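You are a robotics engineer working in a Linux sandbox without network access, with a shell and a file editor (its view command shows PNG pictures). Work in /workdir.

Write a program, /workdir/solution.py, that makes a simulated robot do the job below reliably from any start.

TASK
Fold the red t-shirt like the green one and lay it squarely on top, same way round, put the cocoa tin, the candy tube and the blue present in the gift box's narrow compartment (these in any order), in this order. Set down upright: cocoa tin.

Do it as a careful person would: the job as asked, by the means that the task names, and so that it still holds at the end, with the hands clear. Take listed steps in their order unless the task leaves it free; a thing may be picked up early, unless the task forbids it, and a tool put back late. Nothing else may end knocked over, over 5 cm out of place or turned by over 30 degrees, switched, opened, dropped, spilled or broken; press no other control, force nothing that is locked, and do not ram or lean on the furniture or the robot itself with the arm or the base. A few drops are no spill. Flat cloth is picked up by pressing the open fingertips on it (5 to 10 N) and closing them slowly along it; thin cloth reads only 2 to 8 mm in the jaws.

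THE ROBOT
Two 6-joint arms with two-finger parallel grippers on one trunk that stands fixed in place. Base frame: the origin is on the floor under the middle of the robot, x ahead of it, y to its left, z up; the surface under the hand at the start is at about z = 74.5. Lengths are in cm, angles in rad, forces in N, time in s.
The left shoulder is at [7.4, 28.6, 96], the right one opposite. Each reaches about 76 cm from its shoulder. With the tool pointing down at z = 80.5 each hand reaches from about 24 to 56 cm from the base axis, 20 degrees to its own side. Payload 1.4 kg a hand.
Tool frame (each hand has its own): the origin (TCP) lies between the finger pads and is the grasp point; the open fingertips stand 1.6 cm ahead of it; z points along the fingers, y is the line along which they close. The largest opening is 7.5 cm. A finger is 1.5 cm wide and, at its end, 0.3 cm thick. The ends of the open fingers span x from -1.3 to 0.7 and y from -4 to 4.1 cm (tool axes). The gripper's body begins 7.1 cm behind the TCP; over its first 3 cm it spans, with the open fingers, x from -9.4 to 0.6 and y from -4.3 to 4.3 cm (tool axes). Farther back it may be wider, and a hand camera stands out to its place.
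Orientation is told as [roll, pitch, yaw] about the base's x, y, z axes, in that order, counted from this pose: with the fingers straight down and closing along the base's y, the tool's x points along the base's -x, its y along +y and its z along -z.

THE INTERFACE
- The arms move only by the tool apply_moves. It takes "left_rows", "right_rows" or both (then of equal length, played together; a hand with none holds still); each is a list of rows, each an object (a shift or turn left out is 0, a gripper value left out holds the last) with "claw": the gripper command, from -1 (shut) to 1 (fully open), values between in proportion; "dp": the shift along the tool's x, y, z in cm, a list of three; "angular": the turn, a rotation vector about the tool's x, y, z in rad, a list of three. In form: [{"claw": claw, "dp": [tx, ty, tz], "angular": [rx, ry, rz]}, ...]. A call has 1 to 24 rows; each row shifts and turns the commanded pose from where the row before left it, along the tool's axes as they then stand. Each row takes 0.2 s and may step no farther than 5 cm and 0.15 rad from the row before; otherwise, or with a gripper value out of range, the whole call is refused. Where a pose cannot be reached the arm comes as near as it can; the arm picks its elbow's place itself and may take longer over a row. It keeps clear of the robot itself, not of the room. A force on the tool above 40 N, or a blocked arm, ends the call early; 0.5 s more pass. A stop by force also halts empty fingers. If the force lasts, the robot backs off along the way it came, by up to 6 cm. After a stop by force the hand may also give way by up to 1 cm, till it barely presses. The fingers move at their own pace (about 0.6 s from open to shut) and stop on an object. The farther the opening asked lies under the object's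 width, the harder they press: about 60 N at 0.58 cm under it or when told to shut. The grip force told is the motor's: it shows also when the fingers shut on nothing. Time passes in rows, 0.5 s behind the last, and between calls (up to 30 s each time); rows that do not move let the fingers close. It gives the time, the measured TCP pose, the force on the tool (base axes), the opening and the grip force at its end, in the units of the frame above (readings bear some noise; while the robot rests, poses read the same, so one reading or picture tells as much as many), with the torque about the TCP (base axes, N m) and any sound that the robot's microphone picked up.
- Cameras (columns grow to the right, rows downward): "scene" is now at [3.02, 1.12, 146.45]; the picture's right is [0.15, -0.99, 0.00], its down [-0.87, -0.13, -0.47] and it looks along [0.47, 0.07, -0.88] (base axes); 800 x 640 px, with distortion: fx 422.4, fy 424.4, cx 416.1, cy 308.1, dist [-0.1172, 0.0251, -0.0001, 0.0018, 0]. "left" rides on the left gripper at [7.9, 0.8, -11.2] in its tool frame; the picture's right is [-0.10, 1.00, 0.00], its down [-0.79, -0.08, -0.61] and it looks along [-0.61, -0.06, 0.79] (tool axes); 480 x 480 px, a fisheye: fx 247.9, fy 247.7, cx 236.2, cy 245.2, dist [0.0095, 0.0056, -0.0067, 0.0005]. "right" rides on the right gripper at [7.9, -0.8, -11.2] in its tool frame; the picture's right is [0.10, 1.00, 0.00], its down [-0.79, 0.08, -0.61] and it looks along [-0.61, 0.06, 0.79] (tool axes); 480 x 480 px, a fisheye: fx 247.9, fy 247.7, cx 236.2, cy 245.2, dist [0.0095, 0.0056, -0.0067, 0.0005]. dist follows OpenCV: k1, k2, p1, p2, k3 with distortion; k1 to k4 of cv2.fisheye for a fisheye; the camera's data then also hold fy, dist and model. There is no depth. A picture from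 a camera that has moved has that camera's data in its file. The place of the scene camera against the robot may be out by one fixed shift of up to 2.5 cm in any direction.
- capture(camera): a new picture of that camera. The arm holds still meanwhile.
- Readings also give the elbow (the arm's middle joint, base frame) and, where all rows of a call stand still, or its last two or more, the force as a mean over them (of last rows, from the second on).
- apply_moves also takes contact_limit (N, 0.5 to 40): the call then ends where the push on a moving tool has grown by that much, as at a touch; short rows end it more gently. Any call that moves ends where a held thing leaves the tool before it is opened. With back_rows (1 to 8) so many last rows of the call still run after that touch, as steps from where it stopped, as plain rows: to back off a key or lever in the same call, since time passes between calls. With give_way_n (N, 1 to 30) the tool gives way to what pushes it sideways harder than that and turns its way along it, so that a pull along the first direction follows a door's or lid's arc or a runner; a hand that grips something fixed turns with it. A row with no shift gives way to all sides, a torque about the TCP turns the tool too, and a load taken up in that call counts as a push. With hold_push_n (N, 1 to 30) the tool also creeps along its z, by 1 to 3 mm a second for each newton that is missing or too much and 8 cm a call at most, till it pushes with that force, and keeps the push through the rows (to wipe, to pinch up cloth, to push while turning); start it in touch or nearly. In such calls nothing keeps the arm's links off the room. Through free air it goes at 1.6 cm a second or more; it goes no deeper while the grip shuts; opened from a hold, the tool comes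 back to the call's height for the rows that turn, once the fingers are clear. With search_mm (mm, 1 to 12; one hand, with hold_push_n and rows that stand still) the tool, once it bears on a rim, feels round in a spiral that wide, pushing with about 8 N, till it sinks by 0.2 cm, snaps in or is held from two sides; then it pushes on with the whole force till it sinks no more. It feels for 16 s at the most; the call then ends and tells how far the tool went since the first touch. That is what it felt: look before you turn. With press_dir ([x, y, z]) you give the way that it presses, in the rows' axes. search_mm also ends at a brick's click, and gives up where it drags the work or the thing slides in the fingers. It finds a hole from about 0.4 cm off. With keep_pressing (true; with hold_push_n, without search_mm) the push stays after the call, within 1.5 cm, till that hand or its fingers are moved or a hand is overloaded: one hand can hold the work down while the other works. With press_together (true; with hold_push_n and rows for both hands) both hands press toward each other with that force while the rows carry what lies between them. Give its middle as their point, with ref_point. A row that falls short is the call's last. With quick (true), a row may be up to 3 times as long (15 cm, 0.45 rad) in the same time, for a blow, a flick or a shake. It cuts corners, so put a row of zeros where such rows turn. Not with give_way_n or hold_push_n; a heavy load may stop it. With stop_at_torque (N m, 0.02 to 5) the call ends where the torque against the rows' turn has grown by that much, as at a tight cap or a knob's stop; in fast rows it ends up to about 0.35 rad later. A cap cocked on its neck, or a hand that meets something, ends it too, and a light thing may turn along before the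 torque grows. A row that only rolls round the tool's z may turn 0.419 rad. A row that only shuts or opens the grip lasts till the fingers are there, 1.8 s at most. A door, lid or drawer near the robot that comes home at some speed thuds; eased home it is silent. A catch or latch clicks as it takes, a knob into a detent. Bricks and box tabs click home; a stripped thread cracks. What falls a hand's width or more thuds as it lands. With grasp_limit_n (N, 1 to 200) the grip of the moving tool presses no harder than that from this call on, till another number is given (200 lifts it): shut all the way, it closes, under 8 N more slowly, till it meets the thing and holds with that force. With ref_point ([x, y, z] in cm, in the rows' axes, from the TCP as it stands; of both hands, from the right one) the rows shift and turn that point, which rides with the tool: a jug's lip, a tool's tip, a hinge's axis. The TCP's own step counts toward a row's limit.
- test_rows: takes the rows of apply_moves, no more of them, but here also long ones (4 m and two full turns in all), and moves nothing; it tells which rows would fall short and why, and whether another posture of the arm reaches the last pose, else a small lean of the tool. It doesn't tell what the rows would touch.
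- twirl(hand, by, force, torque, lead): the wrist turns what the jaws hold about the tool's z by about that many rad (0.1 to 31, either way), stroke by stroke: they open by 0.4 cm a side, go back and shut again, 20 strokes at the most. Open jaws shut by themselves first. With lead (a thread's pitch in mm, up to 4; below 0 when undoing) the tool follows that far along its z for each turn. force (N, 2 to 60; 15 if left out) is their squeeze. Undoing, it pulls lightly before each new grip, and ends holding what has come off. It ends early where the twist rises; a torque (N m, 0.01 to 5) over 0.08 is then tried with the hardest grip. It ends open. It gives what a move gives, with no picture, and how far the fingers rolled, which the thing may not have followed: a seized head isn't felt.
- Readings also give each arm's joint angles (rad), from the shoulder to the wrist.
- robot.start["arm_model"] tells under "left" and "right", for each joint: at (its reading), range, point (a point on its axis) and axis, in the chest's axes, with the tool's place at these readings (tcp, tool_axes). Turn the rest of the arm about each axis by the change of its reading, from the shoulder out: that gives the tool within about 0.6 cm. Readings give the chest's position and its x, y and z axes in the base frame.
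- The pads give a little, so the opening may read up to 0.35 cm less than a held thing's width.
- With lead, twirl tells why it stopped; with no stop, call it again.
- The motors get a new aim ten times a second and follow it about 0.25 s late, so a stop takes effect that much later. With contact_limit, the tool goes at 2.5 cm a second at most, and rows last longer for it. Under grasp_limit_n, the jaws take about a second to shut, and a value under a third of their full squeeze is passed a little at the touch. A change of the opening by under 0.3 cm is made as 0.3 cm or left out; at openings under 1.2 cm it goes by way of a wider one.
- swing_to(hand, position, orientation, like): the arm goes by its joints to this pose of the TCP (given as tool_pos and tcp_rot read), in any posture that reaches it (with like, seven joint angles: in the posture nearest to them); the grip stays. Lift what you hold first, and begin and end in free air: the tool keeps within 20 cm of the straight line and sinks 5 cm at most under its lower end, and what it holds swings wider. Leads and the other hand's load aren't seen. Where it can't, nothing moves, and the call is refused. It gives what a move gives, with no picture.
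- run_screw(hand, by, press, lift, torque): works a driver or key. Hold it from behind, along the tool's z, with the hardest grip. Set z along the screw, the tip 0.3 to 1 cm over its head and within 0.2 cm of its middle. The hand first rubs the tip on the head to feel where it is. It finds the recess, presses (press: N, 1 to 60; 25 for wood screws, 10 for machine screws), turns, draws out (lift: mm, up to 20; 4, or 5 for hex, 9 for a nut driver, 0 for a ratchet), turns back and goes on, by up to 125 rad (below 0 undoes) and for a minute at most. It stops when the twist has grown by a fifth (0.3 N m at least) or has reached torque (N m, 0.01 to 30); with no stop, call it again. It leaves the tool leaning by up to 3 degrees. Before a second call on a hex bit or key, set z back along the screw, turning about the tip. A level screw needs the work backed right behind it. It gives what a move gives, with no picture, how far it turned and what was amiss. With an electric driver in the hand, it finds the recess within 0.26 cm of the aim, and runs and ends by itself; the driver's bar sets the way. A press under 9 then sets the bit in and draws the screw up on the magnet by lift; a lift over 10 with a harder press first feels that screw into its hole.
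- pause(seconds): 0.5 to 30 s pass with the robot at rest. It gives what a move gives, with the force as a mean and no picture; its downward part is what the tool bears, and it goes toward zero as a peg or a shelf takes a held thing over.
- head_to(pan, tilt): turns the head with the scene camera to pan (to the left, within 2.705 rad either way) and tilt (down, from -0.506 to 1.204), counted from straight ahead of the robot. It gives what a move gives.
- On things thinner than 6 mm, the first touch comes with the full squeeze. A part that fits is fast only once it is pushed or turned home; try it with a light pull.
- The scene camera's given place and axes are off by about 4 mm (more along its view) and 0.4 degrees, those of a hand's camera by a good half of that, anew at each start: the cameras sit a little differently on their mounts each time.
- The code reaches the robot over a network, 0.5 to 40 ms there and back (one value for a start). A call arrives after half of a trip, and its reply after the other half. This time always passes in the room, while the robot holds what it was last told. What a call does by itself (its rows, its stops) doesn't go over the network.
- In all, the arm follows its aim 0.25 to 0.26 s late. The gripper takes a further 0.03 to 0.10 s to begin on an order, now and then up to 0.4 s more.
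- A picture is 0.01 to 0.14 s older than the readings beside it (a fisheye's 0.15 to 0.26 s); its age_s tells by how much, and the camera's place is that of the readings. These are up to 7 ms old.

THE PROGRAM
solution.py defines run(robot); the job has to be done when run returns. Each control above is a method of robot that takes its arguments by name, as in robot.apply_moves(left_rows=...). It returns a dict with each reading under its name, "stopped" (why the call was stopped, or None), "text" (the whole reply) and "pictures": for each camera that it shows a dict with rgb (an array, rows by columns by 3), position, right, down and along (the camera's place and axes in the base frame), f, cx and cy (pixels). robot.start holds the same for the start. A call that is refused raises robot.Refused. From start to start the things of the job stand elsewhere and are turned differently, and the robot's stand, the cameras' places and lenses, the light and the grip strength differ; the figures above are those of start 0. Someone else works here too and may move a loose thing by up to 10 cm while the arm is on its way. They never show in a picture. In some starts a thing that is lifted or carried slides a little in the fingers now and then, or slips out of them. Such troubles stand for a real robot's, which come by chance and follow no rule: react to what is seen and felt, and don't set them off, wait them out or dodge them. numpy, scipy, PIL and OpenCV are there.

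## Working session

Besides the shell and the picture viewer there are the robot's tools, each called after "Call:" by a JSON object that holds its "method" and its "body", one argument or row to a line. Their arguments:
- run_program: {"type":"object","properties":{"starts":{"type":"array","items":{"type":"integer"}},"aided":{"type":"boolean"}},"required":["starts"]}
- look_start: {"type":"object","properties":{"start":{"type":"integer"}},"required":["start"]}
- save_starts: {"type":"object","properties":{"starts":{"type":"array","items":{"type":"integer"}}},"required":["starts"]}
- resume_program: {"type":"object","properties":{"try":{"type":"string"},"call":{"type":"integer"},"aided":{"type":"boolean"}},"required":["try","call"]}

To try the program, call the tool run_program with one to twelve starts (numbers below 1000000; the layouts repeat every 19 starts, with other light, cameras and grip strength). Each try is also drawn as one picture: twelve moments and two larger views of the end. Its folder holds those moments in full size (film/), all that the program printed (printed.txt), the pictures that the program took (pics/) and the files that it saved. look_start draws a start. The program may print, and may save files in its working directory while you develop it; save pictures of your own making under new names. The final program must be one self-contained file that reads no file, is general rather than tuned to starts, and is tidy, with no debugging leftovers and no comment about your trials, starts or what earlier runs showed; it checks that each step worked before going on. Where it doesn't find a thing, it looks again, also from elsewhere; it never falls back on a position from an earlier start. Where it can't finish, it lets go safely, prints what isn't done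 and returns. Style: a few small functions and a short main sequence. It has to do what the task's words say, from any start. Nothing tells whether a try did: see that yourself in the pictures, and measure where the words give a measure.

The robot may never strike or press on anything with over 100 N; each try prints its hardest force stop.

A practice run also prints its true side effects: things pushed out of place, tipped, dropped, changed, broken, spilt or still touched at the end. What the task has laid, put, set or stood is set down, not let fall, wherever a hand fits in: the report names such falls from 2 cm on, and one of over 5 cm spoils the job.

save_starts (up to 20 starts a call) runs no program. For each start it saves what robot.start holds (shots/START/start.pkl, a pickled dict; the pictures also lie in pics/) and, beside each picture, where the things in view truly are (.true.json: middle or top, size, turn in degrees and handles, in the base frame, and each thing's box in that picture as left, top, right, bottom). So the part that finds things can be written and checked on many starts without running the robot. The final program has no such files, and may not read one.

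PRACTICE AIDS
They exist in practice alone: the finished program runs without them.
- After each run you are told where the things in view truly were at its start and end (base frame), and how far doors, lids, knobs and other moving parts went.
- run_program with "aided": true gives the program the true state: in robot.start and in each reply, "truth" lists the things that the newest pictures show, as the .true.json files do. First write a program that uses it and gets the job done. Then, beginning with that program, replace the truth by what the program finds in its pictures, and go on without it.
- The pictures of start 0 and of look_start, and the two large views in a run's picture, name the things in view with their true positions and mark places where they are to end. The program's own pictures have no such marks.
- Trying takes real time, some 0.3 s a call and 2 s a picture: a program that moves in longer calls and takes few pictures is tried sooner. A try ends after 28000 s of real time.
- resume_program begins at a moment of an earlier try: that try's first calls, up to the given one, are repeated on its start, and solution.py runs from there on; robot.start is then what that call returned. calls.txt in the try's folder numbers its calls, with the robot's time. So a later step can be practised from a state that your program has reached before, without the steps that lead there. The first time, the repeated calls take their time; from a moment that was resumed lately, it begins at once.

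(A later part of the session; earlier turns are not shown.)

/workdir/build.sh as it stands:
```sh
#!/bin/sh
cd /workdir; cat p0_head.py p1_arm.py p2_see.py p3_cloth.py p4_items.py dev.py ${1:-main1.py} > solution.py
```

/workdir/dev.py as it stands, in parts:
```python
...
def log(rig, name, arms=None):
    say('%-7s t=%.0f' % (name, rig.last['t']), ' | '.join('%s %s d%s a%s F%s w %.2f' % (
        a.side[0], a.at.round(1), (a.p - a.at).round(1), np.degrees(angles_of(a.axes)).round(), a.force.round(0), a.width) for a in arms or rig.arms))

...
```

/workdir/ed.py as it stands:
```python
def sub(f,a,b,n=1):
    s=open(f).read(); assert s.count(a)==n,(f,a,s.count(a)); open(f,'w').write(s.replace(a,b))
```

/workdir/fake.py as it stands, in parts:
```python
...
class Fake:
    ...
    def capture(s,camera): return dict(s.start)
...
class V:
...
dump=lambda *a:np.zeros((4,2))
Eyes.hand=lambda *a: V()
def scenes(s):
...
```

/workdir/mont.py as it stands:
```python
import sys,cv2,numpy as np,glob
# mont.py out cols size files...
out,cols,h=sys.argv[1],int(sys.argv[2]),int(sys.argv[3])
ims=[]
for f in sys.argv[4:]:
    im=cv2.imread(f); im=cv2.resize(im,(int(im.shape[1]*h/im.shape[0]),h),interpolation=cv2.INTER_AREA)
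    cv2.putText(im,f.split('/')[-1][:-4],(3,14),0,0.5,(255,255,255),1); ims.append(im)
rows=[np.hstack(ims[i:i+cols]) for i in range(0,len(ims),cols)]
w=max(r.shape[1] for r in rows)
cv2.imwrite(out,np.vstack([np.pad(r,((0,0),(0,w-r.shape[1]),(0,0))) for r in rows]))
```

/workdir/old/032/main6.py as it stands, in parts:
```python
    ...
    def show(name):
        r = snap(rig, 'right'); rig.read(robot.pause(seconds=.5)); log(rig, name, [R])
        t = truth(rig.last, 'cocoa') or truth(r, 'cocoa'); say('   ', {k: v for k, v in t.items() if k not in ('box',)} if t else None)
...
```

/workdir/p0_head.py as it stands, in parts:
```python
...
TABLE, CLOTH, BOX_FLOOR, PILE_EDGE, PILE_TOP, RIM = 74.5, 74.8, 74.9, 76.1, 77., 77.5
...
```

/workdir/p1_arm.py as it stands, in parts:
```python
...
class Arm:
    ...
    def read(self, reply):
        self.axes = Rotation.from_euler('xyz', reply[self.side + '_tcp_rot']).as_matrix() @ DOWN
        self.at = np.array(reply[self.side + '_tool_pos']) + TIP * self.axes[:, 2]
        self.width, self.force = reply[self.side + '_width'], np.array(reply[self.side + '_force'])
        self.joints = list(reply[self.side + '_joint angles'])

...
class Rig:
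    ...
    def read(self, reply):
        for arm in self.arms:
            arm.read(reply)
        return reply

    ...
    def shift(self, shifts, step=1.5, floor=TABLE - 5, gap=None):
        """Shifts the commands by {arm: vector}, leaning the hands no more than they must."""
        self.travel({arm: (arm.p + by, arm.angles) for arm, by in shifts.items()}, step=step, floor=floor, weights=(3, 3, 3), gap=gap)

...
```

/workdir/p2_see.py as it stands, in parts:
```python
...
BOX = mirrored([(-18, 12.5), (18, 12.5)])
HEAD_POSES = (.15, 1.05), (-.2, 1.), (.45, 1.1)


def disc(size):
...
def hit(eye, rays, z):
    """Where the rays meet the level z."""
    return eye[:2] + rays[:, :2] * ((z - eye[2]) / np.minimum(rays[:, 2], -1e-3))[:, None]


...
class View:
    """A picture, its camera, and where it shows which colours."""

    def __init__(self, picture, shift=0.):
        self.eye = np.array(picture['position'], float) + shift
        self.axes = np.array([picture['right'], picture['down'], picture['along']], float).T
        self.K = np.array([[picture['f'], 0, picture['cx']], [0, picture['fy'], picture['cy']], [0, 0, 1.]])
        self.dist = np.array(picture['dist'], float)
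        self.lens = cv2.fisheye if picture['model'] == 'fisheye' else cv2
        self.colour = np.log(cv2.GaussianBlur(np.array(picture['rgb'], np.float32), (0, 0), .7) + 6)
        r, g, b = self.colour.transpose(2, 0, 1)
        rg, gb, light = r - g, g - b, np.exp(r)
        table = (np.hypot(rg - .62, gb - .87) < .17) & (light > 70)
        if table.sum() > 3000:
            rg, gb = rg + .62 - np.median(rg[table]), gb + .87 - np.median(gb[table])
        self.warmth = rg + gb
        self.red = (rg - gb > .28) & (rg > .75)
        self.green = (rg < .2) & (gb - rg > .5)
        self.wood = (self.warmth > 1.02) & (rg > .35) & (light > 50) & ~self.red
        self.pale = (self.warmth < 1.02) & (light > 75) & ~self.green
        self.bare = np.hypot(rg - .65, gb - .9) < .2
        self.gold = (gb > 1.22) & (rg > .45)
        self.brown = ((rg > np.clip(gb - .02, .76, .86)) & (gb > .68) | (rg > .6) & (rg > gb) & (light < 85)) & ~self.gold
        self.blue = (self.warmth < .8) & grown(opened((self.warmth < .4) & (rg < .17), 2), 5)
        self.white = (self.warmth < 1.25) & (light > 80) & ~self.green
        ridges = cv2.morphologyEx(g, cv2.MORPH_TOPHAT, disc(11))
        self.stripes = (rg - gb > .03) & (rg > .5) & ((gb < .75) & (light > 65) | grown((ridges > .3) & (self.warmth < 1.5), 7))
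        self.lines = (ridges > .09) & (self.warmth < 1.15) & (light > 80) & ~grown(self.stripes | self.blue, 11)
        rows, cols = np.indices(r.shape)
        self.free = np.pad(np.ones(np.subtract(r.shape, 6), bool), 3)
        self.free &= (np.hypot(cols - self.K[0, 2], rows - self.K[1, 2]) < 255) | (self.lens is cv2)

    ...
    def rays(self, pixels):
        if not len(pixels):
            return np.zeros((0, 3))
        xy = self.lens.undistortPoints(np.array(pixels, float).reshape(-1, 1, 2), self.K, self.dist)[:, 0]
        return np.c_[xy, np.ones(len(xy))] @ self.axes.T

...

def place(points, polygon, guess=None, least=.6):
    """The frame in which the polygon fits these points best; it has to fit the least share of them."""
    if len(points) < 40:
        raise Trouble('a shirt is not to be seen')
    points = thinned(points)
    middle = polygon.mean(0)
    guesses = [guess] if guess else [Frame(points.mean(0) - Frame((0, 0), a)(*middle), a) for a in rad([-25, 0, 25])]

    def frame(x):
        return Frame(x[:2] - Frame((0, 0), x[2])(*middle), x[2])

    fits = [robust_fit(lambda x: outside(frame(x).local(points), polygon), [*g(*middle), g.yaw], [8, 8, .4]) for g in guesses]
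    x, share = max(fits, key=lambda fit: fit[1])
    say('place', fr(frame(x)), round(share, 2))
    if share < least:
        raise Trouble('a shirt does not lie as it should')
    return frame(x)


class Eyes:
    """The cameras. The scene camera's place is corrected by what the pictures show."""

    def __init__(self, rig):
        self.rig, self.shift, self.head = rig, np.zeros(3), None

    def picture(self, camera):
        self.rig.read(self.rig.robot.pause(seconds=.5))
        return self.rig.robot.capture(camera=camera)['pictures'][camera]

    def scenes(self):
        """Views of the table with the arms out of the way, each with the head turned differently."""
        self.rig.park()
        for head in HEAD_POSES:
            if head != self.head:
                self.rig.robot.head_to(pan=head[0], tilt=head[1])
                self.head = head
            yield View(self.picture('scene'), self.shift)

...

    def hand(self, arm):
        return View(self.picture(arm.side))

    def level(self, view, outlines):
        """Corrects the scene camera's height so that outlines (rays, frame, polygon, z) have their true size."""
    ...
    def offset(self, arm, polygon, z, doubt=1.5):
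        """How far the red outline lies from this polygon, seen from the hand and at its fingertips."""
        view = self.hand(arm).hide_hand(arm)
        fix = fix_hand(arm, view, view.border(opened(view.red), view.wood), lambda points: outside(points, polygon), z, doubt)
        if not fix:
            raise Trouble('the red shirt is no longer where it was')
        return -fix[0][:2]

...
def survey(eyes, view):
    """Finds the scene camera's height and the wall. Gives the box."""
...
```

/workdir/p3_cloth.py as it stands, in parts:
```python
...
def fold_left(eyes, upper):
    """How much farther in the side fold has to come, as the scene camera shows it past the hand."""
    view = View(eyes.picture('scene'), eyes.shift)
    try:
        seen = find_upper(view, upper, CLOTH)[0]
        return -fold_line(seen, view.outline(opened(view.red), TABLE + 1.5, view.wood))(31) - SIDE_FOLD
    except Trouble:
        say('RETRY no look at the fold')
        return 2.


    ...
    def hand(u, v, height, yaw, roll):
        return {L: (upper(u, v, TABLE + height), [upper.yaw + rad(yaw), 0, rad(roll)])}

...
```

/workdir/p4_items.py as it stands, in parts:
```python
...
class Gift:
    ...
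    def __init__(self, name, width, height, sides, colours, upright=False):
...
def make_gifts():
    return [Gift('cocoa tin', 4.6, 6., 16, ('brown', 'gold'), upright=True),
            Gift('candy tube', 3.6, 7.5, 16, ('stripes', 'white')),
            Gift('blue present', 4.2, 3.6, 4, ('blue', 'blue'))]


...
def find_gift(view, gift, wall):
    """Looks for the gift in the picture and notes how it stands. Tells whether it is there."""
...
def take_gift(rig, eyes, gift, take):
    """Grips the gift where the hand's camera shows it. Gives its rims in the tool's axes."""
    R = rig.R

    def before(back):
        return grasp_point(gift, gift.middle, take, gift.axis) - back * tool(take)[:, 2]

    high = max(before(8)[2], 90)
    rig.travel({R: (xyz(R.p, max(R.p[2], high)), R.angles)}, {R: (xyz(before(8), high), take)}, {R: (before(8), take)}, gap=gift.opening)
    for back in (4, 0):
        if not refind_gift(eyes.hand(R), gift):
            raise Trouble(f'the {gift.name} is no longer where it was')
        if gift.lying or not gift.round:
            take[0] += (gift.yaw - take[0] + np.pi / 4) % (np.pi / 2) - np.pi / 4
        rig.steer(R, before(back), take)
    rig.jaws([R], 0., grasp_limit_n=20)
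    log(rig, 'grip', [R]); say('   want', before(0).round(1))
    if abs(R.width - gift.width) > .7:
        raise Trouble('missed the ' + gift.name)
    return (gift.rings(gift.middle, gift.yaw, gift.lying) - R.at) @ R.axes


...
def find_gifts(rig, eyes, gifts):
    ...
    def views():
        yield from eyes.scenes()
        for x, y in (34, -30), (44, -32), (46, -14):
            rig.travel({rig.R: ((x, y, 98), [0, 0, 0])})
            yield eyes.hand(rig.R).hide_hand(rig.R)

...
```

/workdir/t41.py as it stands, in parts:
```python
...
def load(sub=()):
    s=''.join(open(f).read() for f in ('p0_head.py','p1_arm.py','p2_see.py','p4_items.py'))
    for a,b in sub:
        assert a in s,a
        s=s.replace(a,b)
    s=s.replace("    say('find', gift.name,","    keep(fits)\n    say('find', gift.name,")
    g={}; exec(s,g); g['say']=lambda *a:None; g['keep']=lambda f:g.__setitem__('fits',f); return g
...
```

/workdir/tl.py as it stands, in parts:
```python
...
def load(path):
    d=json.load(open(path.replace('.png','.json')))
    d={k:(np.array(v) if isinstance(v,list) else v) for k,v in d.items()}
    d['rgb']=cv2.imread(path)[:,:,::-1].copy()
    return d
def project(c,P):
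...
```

```bash
cd /workdir && cat > t42.py <<'E'
import glob,json,numpy as np,cv2
from tl import *
seen={}
for d in sorted(glob.glob('runs/0*')):
    n=int(d.split('start')[1]); s=sorted(glob.glob(d+'/pics/*_scene.png'))
    if len(s)>1 and int(d[5:8])>=20: seen[n]=s[1]
for n,f in sorted(seen.items()):
    c=load(f); col=np.log(cv2.GaussianBlur(c['rgb'].astype('f4'),(0,0),.7)+6); r,g,b=col.transpose(2,0,1); rg,gb,light=r-g,g-b,np.exp(r)
    t=(np.hypot(rg-.62,gb-.87)<.17)&(light>70)
    px=project(c,[(x,y,74.5) for x in range(78,86,1) for y in range(-30,10,1)]).astype(int)
    px2=project(c,[(x,y,74.5) for x in range(25,75,1) for y in range(-45,60,1)]).astype(int).clip(0,[799,639])
    print(n,t.sum(),'used %.2f %.2f'%(np.median(rg[t]),np.median(gb[t])),'table %.2f %.2f %d'%tuple(np.median(a[px2[:,1],px2[:,0]]) for a in (rg,gb,light)))
E
python t42.py | paste - - ; ls runs/041_start89/pics | grep scene.png | tr '\n' ' '
```

```text
0 96403 used 0.61 0.84 table 0.62 0.71 162	1 95537 used 0.63 0.89 table 0.64 0.72 156
2 95713 used 0.66 0.89 table 0.68 0.74 155	3 105405 used 0.63 0.88 table 0.63 0.71 148
4 84892 used 0.64 0.91 table 0.66 0.76 168	5 109545 used 0.63 0.88 table 0.64 0.74 169
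6 126282 used 0.67 0.92 table 0.68 0.80 178	7 70781 used 0.67 0.89 table 0.69 0.76 132
8 105215 used 0.59 0.84 table 0.60 0.68 159	9 110848 used 0.65 0.90 table 0.66 0.71 170
10 89460 used 0.63 0.94 table 0.64 0.86 151	11 117687 used 0.59 0.82 table 0.59 0.65 161
12 95593 used 0.62 0.91 table 0.62 0.73 167	13 103359 used 0.61 0.87 table 0.62 0.71 170
14 118412 used 0.63 0.88 table 0.63 0.72 205	15 108462 used 0.59 0.89 table 0.59 0.70 195
16 101131 used 0.63 0.93 table 0.64 0.78 167	17 86830 used 0.65 0.91 table 0.66 0.77 178
18 110433 used 0.62 0.90 table 0.62 0.71 165	19 98945 used 0.62 0.90 table 0.63 0.80 120
20 113692 used 0.66 0.91 table 0.66 0.74 170	21 82123 used 0.58 0.88 table 0.58 0.71 163
23 78107 used 0.60 0.88 table 0.61 0.75 150	24 123691 used 0.61 0.89 table 0.62 0.75 153
25 84113 used 0.65 0.88 table 0.66 0.75 154	26 107002 used 0.65 0.93 table 0.67 0.82 144
27 52627 used 0.51 0.81 table 0.51 0.63 142	28 95077 used 0.61 0.77 table 0.76 0.79 170
29 107370 used 0.63 0.88 table 0.64 0.79 187	30 106792 used 0.64 0.89 table 0.65 0.72 159
31 77902 used 0.62 0.91 table 0.62 0.73 167	33 99318 used 0.60 0.90 table 0.60 0.73 148
35 97171 used 0.59 0.86 table 0.59 0.70 155	37 68108 used 0.63 0.92 table 0.63 0.73 162
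38 69557 used 0.63 0.92 table 0.64 0.79 151	41 91416 used 0.63 0.91 table 0.64 0.75 165
44 99715 used 0.56 0.85 table 0.57 0.72 146	47 112786 used 0.63 0.89 table 0.64 0.70 195
48 74653 used 0.65 0.92 table 0.66 0.82 142	49 106833 used 0.63 0.88 table 0.64 0.73 197
52 102306 used 0.61 0.85 table 0.61 0.68 172	56 65427 used 0.63 0.86 table 0.63 0.67 162
58 73285 used 0.60 0.90 table 0.61 0.74 140	59 86861 used 0.62 0.93 table 0.64 0.79 159
60 92285 used 0.62 0.93 table 0.62 0.76 139	61 109461 used 0.62 0.92 table 0.63 0.80 148
62 130124 used 0.63 0.91 table 0.64 0.78 158	64 120850 used 0.64 0.88 table 0.65 0.78 161
65 99974 used 0.67 0.92 table 0.68 0.79 160	69 79675 used 0.56 0.87 table 0.56 0.68 148
70 99435 used 0.62 0.93 table 0.63 0.77 151	72 98275 used 0.64 0.90 table 0.64 0.72 181
73 72723 used 0.62 0.89 table 0.63 0.74 167	74 117941 used 0.62 0.91 table 0.61 0.74 161
75 105106 used 0.63 0.94 table 0.63 0.76 170	76 72769 used 0.65 0.89 table 0.66 0.76 140
77 76728 used 0.61 0.89 table 0.62 0.73 144	85 110998 used 0.61 0.92 table 0.61 0.74 157
86 69744 used 0.62 0.89 table 0.63 0.79 179	87 119154 used 0.62 0.91 table 0.63 0.74 155
88 64323 used 0.60 0.87 table 0.60 0.69 166	89 573 used 0.46 0.87 table 0.40 0.55 159
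90 115949 used 0.64 0.87 table 0.64 0.71 146	91 88766 used 0.61 0.91 table 0.62 0.72 153
92 121781 used 0.65 0.87 table 0.66 0.71 175	93 65958 used 0.63 0.92 table 0.64 0.76 143
000_scene.png 005_scene.png 007_scene.png 042_scene.png 045_scene.png 048_scene.png 066_scene.png 076_scene.png 079_scene.png 082_scene.png 166_scene.png 169_scene.png 172_scene.png 176_scene.png 179_scene.png 182_scene.png 209_scene.png 212_scene.png 215_scene.png 241_scene.png 244_scene.png 247_scene.png 275_scene.png 278_scene.png 281_scene.png 305_scene.png 308_scene.png 311_scene.png 343_scene.png 346_scene.png 349_scene.png 
```

```bash
cd /workdir && f=$(ls runs/041_start89/pics/*scene.png | sed -n 9p); g=$(ls runs/041_start77/pics/*scene.png | sed -n 11p); echo $f $g; python mont.py v/m.png 2 640 $f $g
```

```text
runs/041_start89/pics/079_scene.png runs/041_start77/pics/207_scene.png
```

View /workdir/v/m.png

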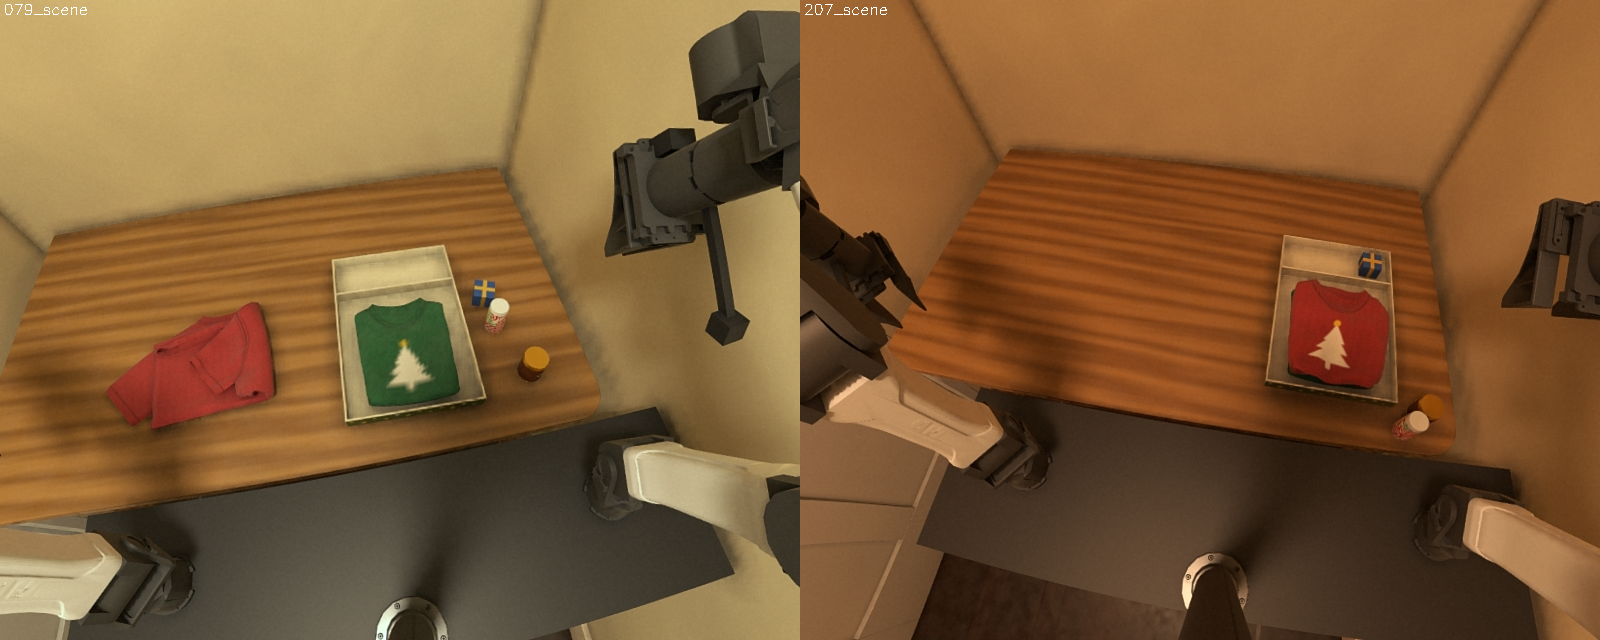

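```bash
cd /workdir && cat > t43.py <<'E'
import glob,json,sys
from tl import *
say=lambda *a:None
exec(open('p0_head.py').read()); exec(open('p2_see.py').read())
def cast(picture):
    view=View(picture)
    px=np.argwhere(view.free)[::7]
    x,y=hit(view.eye,view.rays(px[:,::-1]),TABLE).T
    r,g,b=view.colour[tuple(px[(np.abs(x-52)<24)&(np.abs(y-10)<45)].T)].T
    tints=np.c_[r-g-.62,g-b-.87][r>np.log(55)]
    counts,*edges=np.histogram2d(*tints.T,41,[[-.41,.41]]*2)
    grid=np.dstack(np.meshgrid(*[np.linspace(-.4,.4,41)]*2,indexing='ij'))
    votes=cv2.GaussianBlur(counts,(0,0),2)*np.exp(-(grid**2).sum(-1)/.08)
    mode=grid.reshape(-1,2)[votes.argmax()]
    far=np.linalg.norm(grid-mode,axis=2)>.22
    near=np.linalg.norm(tints-mode,axis=1)<.17
    return np.median(tints[near],0),near.sum(),votes[far].max()/votes.max(),np.exp(np.median(r[r>np.log(55)][near]))
if __name__=='__main__':
  seen={}
  for d in sorted(glob.glob('runs/0*')):
    if glob.glob(d+'/pics/000_left.png'): seen[int(d.split('start')[1])]=d
  for n,d in sorted(seen.items()):
    s='%2d'%n
    for cam in ('scene','left','right'):
        c,k,q,l=cast(load(f'{d}/pics/000_{cam}.png')); s+=' | %5.2f %5.2f %5d %.2f %3d'%(*c,k,q,l)
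    print(s)
E
python t43.py
```

```text
 0 | -0.02 -0.05  2257 0.07 142 | -0.02 -0.07  3287 0.05 204 | -0.03 -0.07  2663 0.10 142
 1 |  0.02  0.03  1773 0.16 130 | -0.03 -0.01  3637 0.07 175 |  0.04  0.05  2674 0.22 149
 2 |  0.03  0.00  1500 0.19 125 | -0.02 -0.05  3076 0.06 209 |  0.00  0.01  2141 0.09 133
 3 |  0.00 -0.01  3388 0.08 131 | -0.04 -0.05  3154 0.05 146 | -0.02 -0.01  3720 0.07 132
 4 |  0.02  0.02  2487 0.10 158 | -0.02 -0.01  3544 0.07 189 | -0.02 -0.04  2007 0.17 180
 5 |  0.01  0.00  2076 0.10 157 | -0.01 -0.02  2903 0.08 188 |  0.02 -0.01  2057 0.14 144
 6 |  0.04  0.05  3064 0.19 170 | -0.05 -0.02  2900 0.07 173 | -0.05 -0.04  2493 0.12 173
 7 |  0.05  0.02  1725 0.14 120 |  0.01  0.01  3297 0.07 167 | -0.04 -0.03  2400 0.04 140
 8 | -0.04 -0.06  2284 0.06 137 |  0.01  0.01  3332 0.06 140 |  0.01 -0.02  2965 0.10 147
 9 |  0.02  0.00  3735 0.11 137 |  0.00  0.01  3715 0.10 144 | -0.01 -0.03  2382 0.22 111
10 |  0.01  0.07  3014 0.11 142 |  0.01  0.09  2827 0.18 185 | -0.03  0.05  3732 0.08 152
11 | -0.03 -0.06  3228 0.04 145 | -0.01 -0.02  2904 0.06 147 |  0.01 -0.05  3496 0.07 152
12 | -0.01 -0.01  3568 0.10 139 | -0.02  0.01  4340 0.07 158 | -0.01 -0.03  2872 0.18 166
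13 | -0.01 -0.02  3222 0.06 154 | -0.00 -0.02  2544 0.12 163 |  0.00 -0.03  2777 0.07 146
14 |  0.00 -0.03  4057 0.07 181 |  0.00 -0.00  4025 0.06 192 | -0.03 -0.08  3884 0.17 163
15 | -0.04 -0.01  3734 0.07 177 | -0.01  0.01  3173 0.07 201 |  0.02 -0.01  2618 0.21 164
16 |  0.00  0.02  3697 0.07 150 | -0.02  0.02  3585 0.03 172 | -0.02 -0.03  2216 0.11 141
17 |  0.02  0.02  2280 0.16 153 | -0.05 -0.00  3403 0.09 167 | -0.04  0.03  2239 0.13 149
18 | -0.02 -0.02  3263 0.08 146 | -0.03  0.02  3807 0.07 164 | -0.04 -0.04  2295 0.14 160
19 |  0.00  0.03  1966 0.11 104 | -0.01  0.00  3034 0.07 138 | -0.04 -0.03  2866 0.12 124
20 |  0.03  0.03  2404 0.21 150 |  0.05  0.05  3459 0.10 151 |  0.01  0.05  2460 0.18 124
21 | -0.06 -0.01  1867 0.08 132 | -0.03  0.05  2916 0.07 186 | -0.05 -0.00  2446 0.10 152
23 | -0.03 -0.02  1580 0.11 133 | -0.05 -0.01  2541 0.09 129 | -0.03 -0.05  2371 0.12 139
24 | -0.02  0.00  2186 0.13 141 |  0.02  0.04  2787 0.14 153 | -0.03 -0.02  2138 0.10 130
25 |  0.02 -0.01  1855 0.14 138 | -0.04 -0.05  2907 0.07 162 | -0.03 -0.04  2334 0.07 120
26 |  0.03  0.06  2131 0.21 130 |  0.01  0.04  3395 0.08 149 |  0.02  0.07  2502 0.13 127
27 | -0.13 -0.10  2131 0.01 124 | -0.03 -0.03  3485 0.03 135 | -0.04 -0.06  2926 0.07 130
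28 |  0.12  0.08  3253 0.41 149 | -0.01  0.00  3324 0.17 118 |  0.00 -0.03  2481 0.19 143
29 |  0.01  0.00  3097 0.08 178 | -0.03 -0.03  2819 0.09 159 | -0.01 -0.00  3474 0.09 160
30 |  0.02  0.01  2796 0.11 142 |  0.02  0.04  2904 0.10 146 |  0.02 -0.02  2771 0.08 127
31 | -0.01 -0.01  2804 0.11 148 | -0.03 -0.01  4580 0.08 175 | -0.08 -0.04  3015 0.17 152
33 | -0.03 -0.01  4002 0.07 131 | -0.08 -0.02  4288 0.07 156 | -0.02 -0.05  4060 0.19 144
35 | -0.05 -0.07  2623 0.05 138 |  0.01 -0.02  3701 0.04 147 | -0.02 -0.09  2075 0.19 148
37 | -0.00 -0.01  2055 0.09 143 | -0.03 -0.03  4165 0.07 186 |  0.00 -0.11  2295 0.35 194
38 |  0.01  0.05  1759 0.15 131 |  0.01  0.05  3003 0.13 154 |  0.02  0.05  2571 0.11 129
41 |  0.01  0.02  3242 0.10 147 | -0.02 -0.01  4144 0.08 157 | -0.06 -0.02  3015 0.08 136
44 | -0.06 -0.04  2031 0.06 131 |  0.02  0.04  2789 0.14 166 |  0.01  0.01  2405 0.11 144
47 |  0.00 -0.02  3221 0.07 165 | -0.00 -0.01  3218 0.09 172 | -0.04 -0.08  2729 0.12 168
48 |  0.03  0.07  2160 0.13 132 |  0.01  0.04  2882 0.13 176 |  0.01  0.04  2664 0.11 146
49 |  0.02  0.01  2907 0.09 179 |  0.06  0.04  2980 0.13 183 |  0.01 -0.02  2866 0.08 138
52 | -0.03 -0.07  4061 0.05 153 | -0.04 -0.03  4783 0.08 158 | -0.02 -0.06  3562 0.15 144
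56 | -0.01 -0.06  2180 0.05 140 |  0.01 -0.01  4257 0.05 166 | -0.02 -0.10  2940 0.21 175
58 | -0.02  0.04  1367 0.15 117 | -0.06  0.00  3540 0.05 161 | -0.03  0.01  2526 0.11 144
59 | -0.01  0.04  2499 0.12 143 |  0.03  0.06  2799 0.11 190 | -0.02  0.04  2657 0.18 143
60 | -0.01  0.05  4011 0.08 125 |  0.03  0.04  3165 0.12 152 |  0.02  0.03  2950 0.16 171
61 | -0.01  0.03  2442 0.15 136 | -0.02 -0.02  2549 0.07 169 |  0.01  0.03  2167 0.18 135
62 |  0.00  0.03  1982 0.21 147 | -0.00  0.03  2718 0.11 145 |  0.01  0.02  2114 0.12 156
64 |  0.02  0.00  2414 0.14 149 |  0.03  0.01  3382 0.06 168 |  0.02  0.02  2391 0.11 140
65 |  0.04  0.03  2296 0.16 142 |  0.00 -0.01  3217 0.06 181 | -0.05 -0.02  2547 0.14 121
69 | -0.08 -0.06  2598 0.08 119 | -0.00  0.02  4625 0.04 164 | -0.02 -0.02  2719 0.24 145
70 |  0.00  0.06  3257 0.11 142 |  0.03  0.05  2373 0.14 166 | -0.02  0.02  2213 0.10 130
72 |  0.01  0.00  2367 0.16 166 | -0.01  0.04  3192 0.10 167 | -0.00  0.00  1980 0.19 141
73 | -0.01 -0.03  1485 0.07 139 | -0.02 -0.02  3498 0.06 179 | -0.06 -0.10  2690 0.15 153
74 | -0.01  0.01  4535 0.08 146 | -0.01  0.02  3785 0.12 170 | -0.03  0.01  2963 0.10 153
75 | -0.01  0.01  2712 0.11 154 | -0.01  0.02  4177 0.07 238 | -0.05 -0.06  2341 0.23 161
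76 |  0.03  0.01  1637 0.13 117 |  0.02 -0.02  3164 0.11 152 |  0.03  0.00  2564 0.08 115
77 | -0.01  0.02  1611 0.15 124 | -0.00 -0.00  3456 0.05 141 | -0.02 -0.00  2451 0.09 131
85 | -0.02  0.02  3070 0.08 132 | -0.03  0.03  2987 0.08 157 | -0.04 -0.07  3666 0.13 145
86 | -0.00  0.02  1891 0.10 163 | -0.04  0.02  2873 0.12 202 | -0.14 -0.06  2590 0.06 171
87 |  0.00  0.04  3500 0.09 141 |  0.01  0.03  3008 0.10 154 | -0.01 -0.02  2716 0.07 148
88 | -0.03 -0.04  2037 0.08 137 | -0.04 -0.00  4531 0.04 162 | -0.03 -0.02  2672 0.12 164
89 | -0.23 -0.16  2632 0.03 143 | -0.03 -0.00  2871 0.10 184 | -0.01  0.00  2106 0.17 162
90 |  0.00 -0.04  3816 0.07 125 |  0.04 -0.02  3601 0.06 163 |  0.03 -0.05  3941 0.16 136
91 | -0.02  0.02  3046 0.10 138 | -0.05 -0.03  3908 0.05 169 | -0.00 -0.02  2588 0.24 155
92 |  0.02 -0.05  3605 0.08 153 | -0.04 -0.02  3849 0.03 149 | -0.06 -0.07  1826 0.11 126
93 |  0.01  0.04  1759 0.17 124 |  0.01  0.02  3054 0.10 158 | -0.02  0.01  3084 0.09 144
```

```bash
cd /workdir && python - <<'E'
from ed import sub
sub('p2_see.py','''    def __init__(self, picture, shift=0.):
''','''    def __init__(self, picture, cast=(0., 0.), shift=0.):
''')
sub('p2_see.py','''(0, 0), .7) + 6)
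        r, g, b = self.colour.transpose(2, 0, 1)
        rg, gb, light = r - g, g - b, np.exp(r)
        table = (np.hypot(rg - .62, gb - .87) < .17) & (light > 70)
        if table.sum() > 3000:
            rg, gb = rg + .62 - np.median(rg[table]), gb + .87 - np.median(gb[table])
''','''(0, 0), .7) + 6)
        r, g, b = self.colour.transpose(2, 0, 1)
        rg, gb, light = r - g - cast[0], g - b - cast[1], np.exp(r - cast[0])
        table = (np.hypot(rg - WOOD[0], gb - WOOD[1]) < .17) & (light > 70)
        if table.sum() > 3000:
            rg, gb = rg + WOOD[0] - np.median(rg[table]), gb + WOOD[1] - np.median(gb[table])
''')
sub('p2_see.py','''HEAD_POSES = (.15, 1.05), (-.2, 1.), (.45, 1.1)
''','''HEAD_POSES = (.15, 1.05), (-.2, 1.), (.45, 1.1)
WOOD = .62, .87  # the table's colour as the logarithms of red / green and of green / blue
''')
sub('p2_see.py','''def place(points, polygon''','''def colour_cast(picture):
    """By how much this camera shows the table off the colour of its wood."""
    view = View(picture)
    px = np.argwhere(view.free)[::7]
    x, y = hit(view.eye, view.rays(px[:, ::-1]), TABLE).T
    r, g, b = view.colour[tuple(px[(np.abs(x - 52) < 24) & (np.abs(y - 10) < 45)].T)].T
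    counts = np.histogram2d(r - g - WOOD[0], g - b - WOOD[1], 41, [[-.41, .41]] * 2, weights=r > np.log(55))[0]
    casts = np.dstack(np.mgrid[-.4:.41:.02, -.4:.41:.02])
    votes = cv2.GaussianBlur(counts * 1., (0, 0), 2) * np.exp(-(casts ** 2).sum(-1) / .08)
    return casts.reshape(-1, 2)[votes.argmax()]


def place(points, polygon''')
sub('p2_see.py','''    """The cameras. The scene camera's place is corrected by what the pictures show."""''','''    """The cameras. Their colours and the scene camera's place are corrected by what the pictures show."""''')
sub('p2_see.py','''
    def picture(self, camera):
        self.rig.read(self.rig.robot.pause(seconds=.5))
        return self.rig.robot.capture(camera=camera)['pictures'][camera]
''','''        self.casts = {camera: colour_cast(picture) for camera, picture in rig.robot.start['pictures'].items()}

    def view(self, camera):
        self.rig.read(self.rig.robot.pause(seconds=.5))
        picture = self.rig.robot.capture(camera=camera)['pictures'][camera]
        return View(picture, self.casts[camera], self.shift if camera == 'scene' else 0.)
''')
sub('p2_see.py',"yield View(self.picture('scene'), self.shift)","yield self.view('scene')")
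sub('p2_see.py','''    def hand(self, arm):
        return View(self.picture(arm.side))

''','')
sub('p3_cloth.py',"view = View(eyes.picture('scene'), eyes.shift)","view = eyes.view('scene')")
import re
for f in ('p2_see.py','p3_cloth.py','p4_items.py'):
    s=open(f).read()
    s=s.replace('self.hand(arm)','self.view(arm.side)').replace('eyes.hand(R)','eyes.view(R.side)').replace('eyes.hand(rig.R)',"eyes.view('right')")
    open(f,'w').write(s)
s=open('fake.py').read().replace('Eyes.hand=lambda *a: V()','Eyes.view=lambda *a: V()'); open('fake.py','w').write(s)
E
grep -n "\.hand(\|\.picture(\|View(" p*.py fake.py | grep -v "^pats"; sed -n 60,80p fake.py; python -c "
import pickle; s=pickle.load(open('shots/0/start.pkl','rb')); print(s['pictures'].keys())"
```

```text
p2_see.py:144:    view = View(picture)
p2_see.py:183:        return View(picture, self.casts[camera], self.shift if camera == 'scene' else 0.)
Eyes.view=lambda *a: V()
def scenes(s):
    s.rig.park(); yield V()
Eyes.scenes=scenes
def refind_gift(v,g): f.held=g.width; return True
in_hand=lambda v,a,g,h:h
fix_hand=lambda *a:None
find_box=lambda v,b:b
_pa=pack_all
def pack_all(*a):
    r=_pa(*a); f.held=.3; return r
os.chdir('/tmp')
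for n in sys.argv[1:]:
    f=Fake(int(n)); run(f); print(n,'t=%.0f'%f.r['t'],*f.worst,sep='\n   ',flush=True)
dict_keys(['scene', 'right', 'left'])
```

Call:
{"method": "save_starts", "body": {
  "starts": [1000,1001,1002,1003,1004,1005,1006,1007,1008,1009,1010,1011,1012,1013,1014,1015,1016,1017,1018,1019]
}}

```text
shots/1000: start.pkl, pics/000_scene.true.json, pics/000_right.true.json, pics/000_left.true.json
shots/1001: start.pkl, pics/000_scene.true.json, pics/000_right.true.json, pics/000_left.true.json
shots/1002: start.pkl, pics/000_scene.true.json, pics/000_right.true.json, pics/000_left.true.json
shots/1003: start.pkl, pics/000_scene.true.json, pics/000_right.true.json, pics/000_left.true.json
shots/1004: start.pkl, pics/000_scene.true.json, pics/000_right.true.json, pics/000_left.true.json
shots/1005: start.pkl, pics/000_scene.true.json, pics/000_right.true.json, pics/000_left.true.json
shots/1006: start.pkl, pics/000_scene.true.json, pics/000_right.true.json, pics/000_left.true.json
shots/1007: start.pkl, pics/000_scene.true.json, pics/000_right.true.json, pics/000_left.true.json
shots/1008: start.pkl, pics/000_scene.true.json, pics/000_right.true.json, pics/000_left.true.json
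shots/1009: start.pkl, pics/000_scene.true.json, pics/000_right.true.json, pics/000_left.true.json
shots/1010: start.pkl, pics/000_scene.true.json, pics/000_right.true.json, pics/000_left.true.json
shots/1011: start.pkl, pics/000_scene.true.json, pics/000_right.true.json, pics/000_left.true.json
shots/1012: start.pkl, pics/000_scene.true.json, pics/000_right.true.json, pics/000_left.true.json
shots/1013: start.pkl, pics/000_scene.true.json, pics/000_right.true.json, pics/000_left.true.json
shots/1014: start.pkl, pics/000_scene.true.json, pics/000_right.true.json, pics/000_left.true.json
shots/1015: start.pkl, pics/000_scene.true.json, pics/000_right.true.json, pics/000_left.true.json
shots/1016: start.pkl, pics/000_scene.true.json, pics/000_right.true.json, pics/000_left.true.json
shots/1017: start.pkl, pics/000_scene.true.json, pics/000_right.true.json, pics/000_left.true.json
shots/1018: start.pkl, pics/000_scene.true.json, pics/000_right.true.json, pics/000_left.true.json
shots/1019: start.pkl, pics/000_scene.true.json, pics/000_right.true.json, pics/000_left.true.json
```

Call:
{"method": "save_starts", "body": {
  "starts": [1020,1021,1022,1023,1024,1025,1026,1027,1028,1029,1030,1031,1032,1033,1034,1035,1036,1037,1038,1039]
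}}

```text
shots/1020: start.pkl, pics/000_scene.true.json, pics/000_right.true.json, pics/000_left.true.json
shots/1021: start.pkl, pics/000_scene.true.json, pics/000_right.true.json, pics/000_left.true.json
shots/1022: start.pkl, pics/000_scene.true.json, pics/000_right.true.json, pics/000_left.true.json
shots/1023: start.pkl, pics/000_scene.true.json, pics/000_right.true.json, pics/000_left.true.json
shots/1024: start.pkl, pics/000_scene.true.json, pics/000_right.true.json, pics/000_left.true.json
shots/1025: start.pkl, pics/000_scene.true.json, pics/000_right.true.json, pics/000_left.true.json
shots/1026: start.pkl, pics/000_scene.true.json, pics/000_right.true.json, pics/000_left.true.json
shots/1027: start.pkl, pics/000_scene.true.json, pics/000_right.true.json, pics/000_left.true.json
shots/1028: start.pkl, pics/000_scene.true.json, pics/000_right.true.json, pics/000_left.true.json
shots/1029: start.pkl, pics/000_scene.true.json, pics/000_right.true.json, pics/000_left.true.json
shots/1030: start.pkl, pics/000_scene.true.json, pics/000_right.true.json, pics/000_left.true.json
shots/1031: start.pkl, pics/000_scene.true.json, pics/000_right.true.json, pics/000_left.true.json
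shots/1032: start.pkl, pics/000_scene.true.json, pics/000_right.true.json, pics/000_left.true.json
shots/1033: start.pkl, pics/000_scene.true.json, pics/000_right.true.json, pics/000_left.true.json
shots/1034: start.pkl, pics/000_scene.true.json, pics/000_right.true.json, pics/000_left.true.json
shots/1035: start.pkl, pics/000_scene.true.json, pics/000_right.true.json, pics/000_left.true.json
shots/1036: start.pkl, pics/000_scene.true.json, pics/000_right.true.json, pics/000_left.true.json
shots/1037: start.pkl, pics/000_scene.true.json, pics/000_right.true.json, pics/000_left.true.json
shots/1038: start.pkl, pics/000_scene.true.json, pics/000_right.true.json, pics/000_left.true.json
shots/1039: start.pkl, pics/000_scene.true.json, pics/000_right.true.json, pics/000_left.true.json
```

Call:
{"method": "save_starts", "body": {
  "starts": [1040,1041,1042,1043,1044,1045,1046,1047,1048,1049,1050,1051,1052,1053,1054,1055,1056,1057,1058,1059]
}}

```text
shots/1040: start.pkl, pics/000_scene.true.json, pics/000_right.true.json, pics/000_left.true.json
shots/1041: start.pkl, pics/000_scene.true.json, pics/000_right.true.json, pics/000_left.true.json
shots/1042: start.pkl, pics/000_scene.true.json, pics/000_right.true.json, pics/000_left.true.json
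shots/1043: start.pkl, pics/000_scene.true.json, pics/000_right.true.json, pics/000_left.true.json
shots/1044: start.pkl, pics/000_scene.true.json, pics/000_right.true.json, pics/000_left.true.json
shots/1045: start.pkl, pics/000_scene.true.json, pics/000_right.true.json, pics/000_left.true.json
shots/1046: start.pkl, pics/000_scene.true.json, pics/000_right.true.json, pics/000_left.true.json
shots/1047: start.pkl, pics/000_scene.true.json, pics/000_right.true.json, pics/000_left.true.json
shots/1048: start.pkl, pics/000_scene.true.json, pics/000_right.true.json, pics/000_left.true.json
shots/1049: start.pkl, pics/000_scene.true.json, pics/000_right.true.json, pics/000_left.true.json
shots/1050: start.pkl, pics/000_scene.true.json, pics/000_right.true.json, pics/000_left.true.json
shots/1051: start.pkl, pics/000_scene.true.json, pics/000_right.true.json, pics/000_left.true.json
shots/1052: start.pkl, pics/000_scene.true.json, pics/000_right.true.json, pics/000_left.true.json
shots/1053: start.pkl, pics/000_scene.true.json, pics/000_right.true.json, pics/000_left.true.json
shots/1054: start.pkl, pics/000_scene.true.json, pics/000_right.true.json, pics/000_left.true.json
shots/1055: start.pkl, pics/000_scene.true.json, pics/000_right.true.json, pics/000_left.true.json
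shots/1056: start.pkl, pics/000_scene.true.json, pics/000_right.true.json, pics/000_left.true.json
shots/1057: start.pkl, pics/000_scene.true.json, pics/000_right.true.json, pics/000_left.true.json
shots/1058: start.pkl, pics/000_scene.true.json, pics/000_right.true.json, pics/000_left.true.json
shots/1059: start.pkl, pics/000_scene.true.json, pics/000_right.true.json, pics/000_left.true.json
```

```bash
cd /workdir; cat > t44.py <<'E'
from t43 import *
rows=[]
for n in list(range(1000,1060)):
    s=[]
    for cam in ('scene','left','right'):
        p=load(f'shots/{n}/pics/000_{cam}.png'); c,k,q,l=cast(p)
        g=p['rgb'][...,1].astype('f4'); noise=np.median(np.abs(g-cv2.medianBlur(g,3))[g>60]); noise=np.mean(np.abs(g-cv2.GaussianBlur(g,(0,0),1))[g>60].clip(0,8))
        sharp=np.percentile(np.abs(cv2.Laplacian(cv2.GaussianBlur(g,(0,0),.7),cv2.CV_32F)),99.8)/l*100
        s+=[*colour_cast(p),q,l,noise,sharp]
    rows.append(s)
R=np.array(rows)
np.set_printoptions(precision=2,suppress=True,linewidth=200)
print(np.percentile(R,[0,5,50,95,100],axis=0))
for n,r in enumerate(R):
    if np.abs(r[[0,1,6,7,12,13]]).max()>.11 or r[[3,9,15]].min()<112 or r[[3,9,15]].max()>220: print(1000+n,r)
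E
python t44.py
```

```text
[[ -0.08  -0.08   0.04  96.65   0.81  22.04  -0.08  -0.06   0.04 129.25   0.97  12.66  -0.06  -0.12   0.07 116.51   0.9   13.98]
 [ -0.06  -0.06   0.06 122.67   0.88  23.39  -0.06  -0.04   0.04 136.65   1.05  16.3   -0.04  -0.08   0.08 128.3    0.99  16.2 ]
 [  0.     0.     0.1  141.15   1.19  29.07   0.     0.     0.08 160.44   1.49  23.61   0.    -0.01   0.13 146.83   1.24  25.96]
 [  0.04   0.06   0.22 172.04   1.68  37.59   0.02   0.04   0.15 195.78   1.94  34.34   0.04   0.04   0.35 180.42   1.71  36.46]
 [  0.06   0.1    0.47 186.21   1.87  39.78   0.04   0.08   0.19 205.03   2.08  35.63   0.04   0.08   0.48 199.62   1.87  38.51]]
1014 [ -0.02   0.04   0.13  96.65   1.12  33.79   0.04   0.06   0.11 177.11   1.87  23.14  -0.02   0.     0.09 137.2    1.46  33.84]
1025 [ -0.06  -0.04   0.07 136.83   1.03  30.33  -0.02  -0.04   0.04 159.48   1.11  12.66  -0.02  -0.12   0.48 171.03   1.23  31.8 ]
1044 [ -0.08  -0.08   0.07 127.34   1.12  35.01  -0.06  -0.04   0.08 129.25   1.59  26.5    0.    -0.12   0.38 169.83   1.19  24.65]
```

```bash
cd /workdir && cat > t45.py <<'E'
import sys,glob
from tl import *
from multiprocessing import Pool
say=lambda *a:None
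for f in ('p0_head.py','p1_arm.py','p2_see.py','p4_items.py'): exec(open(f).read())
class E:
    def __init__(s): s.shift=np.zeros(3); s.rig=s
    level=Eyes.level
def one(a):
    d,gain=a
    def pic(f):
        p=load(f); p['rgb']=np.clip(p['rgb']*np.array(gain),0,255).astype('uint8'); return p
    s=sorted(glob.glob(d+'/pics/*_scene.png')); c=colour_cast(pic(s[0])); line='%s %s %s'%(d[5:],gain,c.round(2)); e=E()
    try:
        b=survey(e,View(pic(s[1]),c)); line+=' box %s wall %.0f z %.1f'%(b.o.round(1),e.wall,e.shift[2])
    except Trouble as t: line+=' !'+str(t); e.wall=-50
    for f in s[1],s[-1]:
        v=View(pic(f),c,e.shift); line+=' |'
        for g in make_gifts():
            line+=' %.1f,%.1f%s'%(*g.middle[:2],'L'*int(g.lying)) if find_gift(v,g,e.wall) else ' --'
    return line
print(*Pool(2).map(one,[(d,g) for d in sys.argv[1:] for g in ((1,1,1),(.65,.65,.65),(1.3,1.3,1.3),(.8,1,1.18),(1.22,1,.86))]),sep='\n')
E
python t45.py runs/041_start{89,75,77,86,92} runs/040_start28
```

```text
multiprocessing.pool.RemoteTraceback: 
"""
Traceback (most recent call last):
  File "/workdir/t45.py", line 15, in one
    b=survey(e,View(pic(s[1]),c)); line+=' box %s wall %.0f z %.1f'%(b.o.round(1),e.wall,e.shift[2])
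  File "<string>", line 311, in survey
  File "<string>", line 304, in find_pile
  File "<string>", line 167, in place
NameError: name 'fr' is not defined. Did you mean: 'f'?
"""

The above exception was the direct cause of the following exception:

Traceback (most recent call last):
  File "/workdir/t45.py", line 22, in <module>
    print(*Pool(2).map(one,[(d,g) for d in sys.argv[1:] for g in ((1,1,1),(.65,.65,.65),(1.3,1.3,1.3),(.8,1,1.18),(1.22,1,.86))]),sep='\n')
           ~~~~~~~~~~~^^^^^^^^^^^^^^^^^^^^^^^^^^^^^^^^^^^^^^^^^^^^^^^^^^^^^^^^^^^^^^^^^^^^^^^^^^^^^^^^^^^^^^^^^^^^^^^^^^^^^^^^^^^
NameError: name 'fr' is not defined
```

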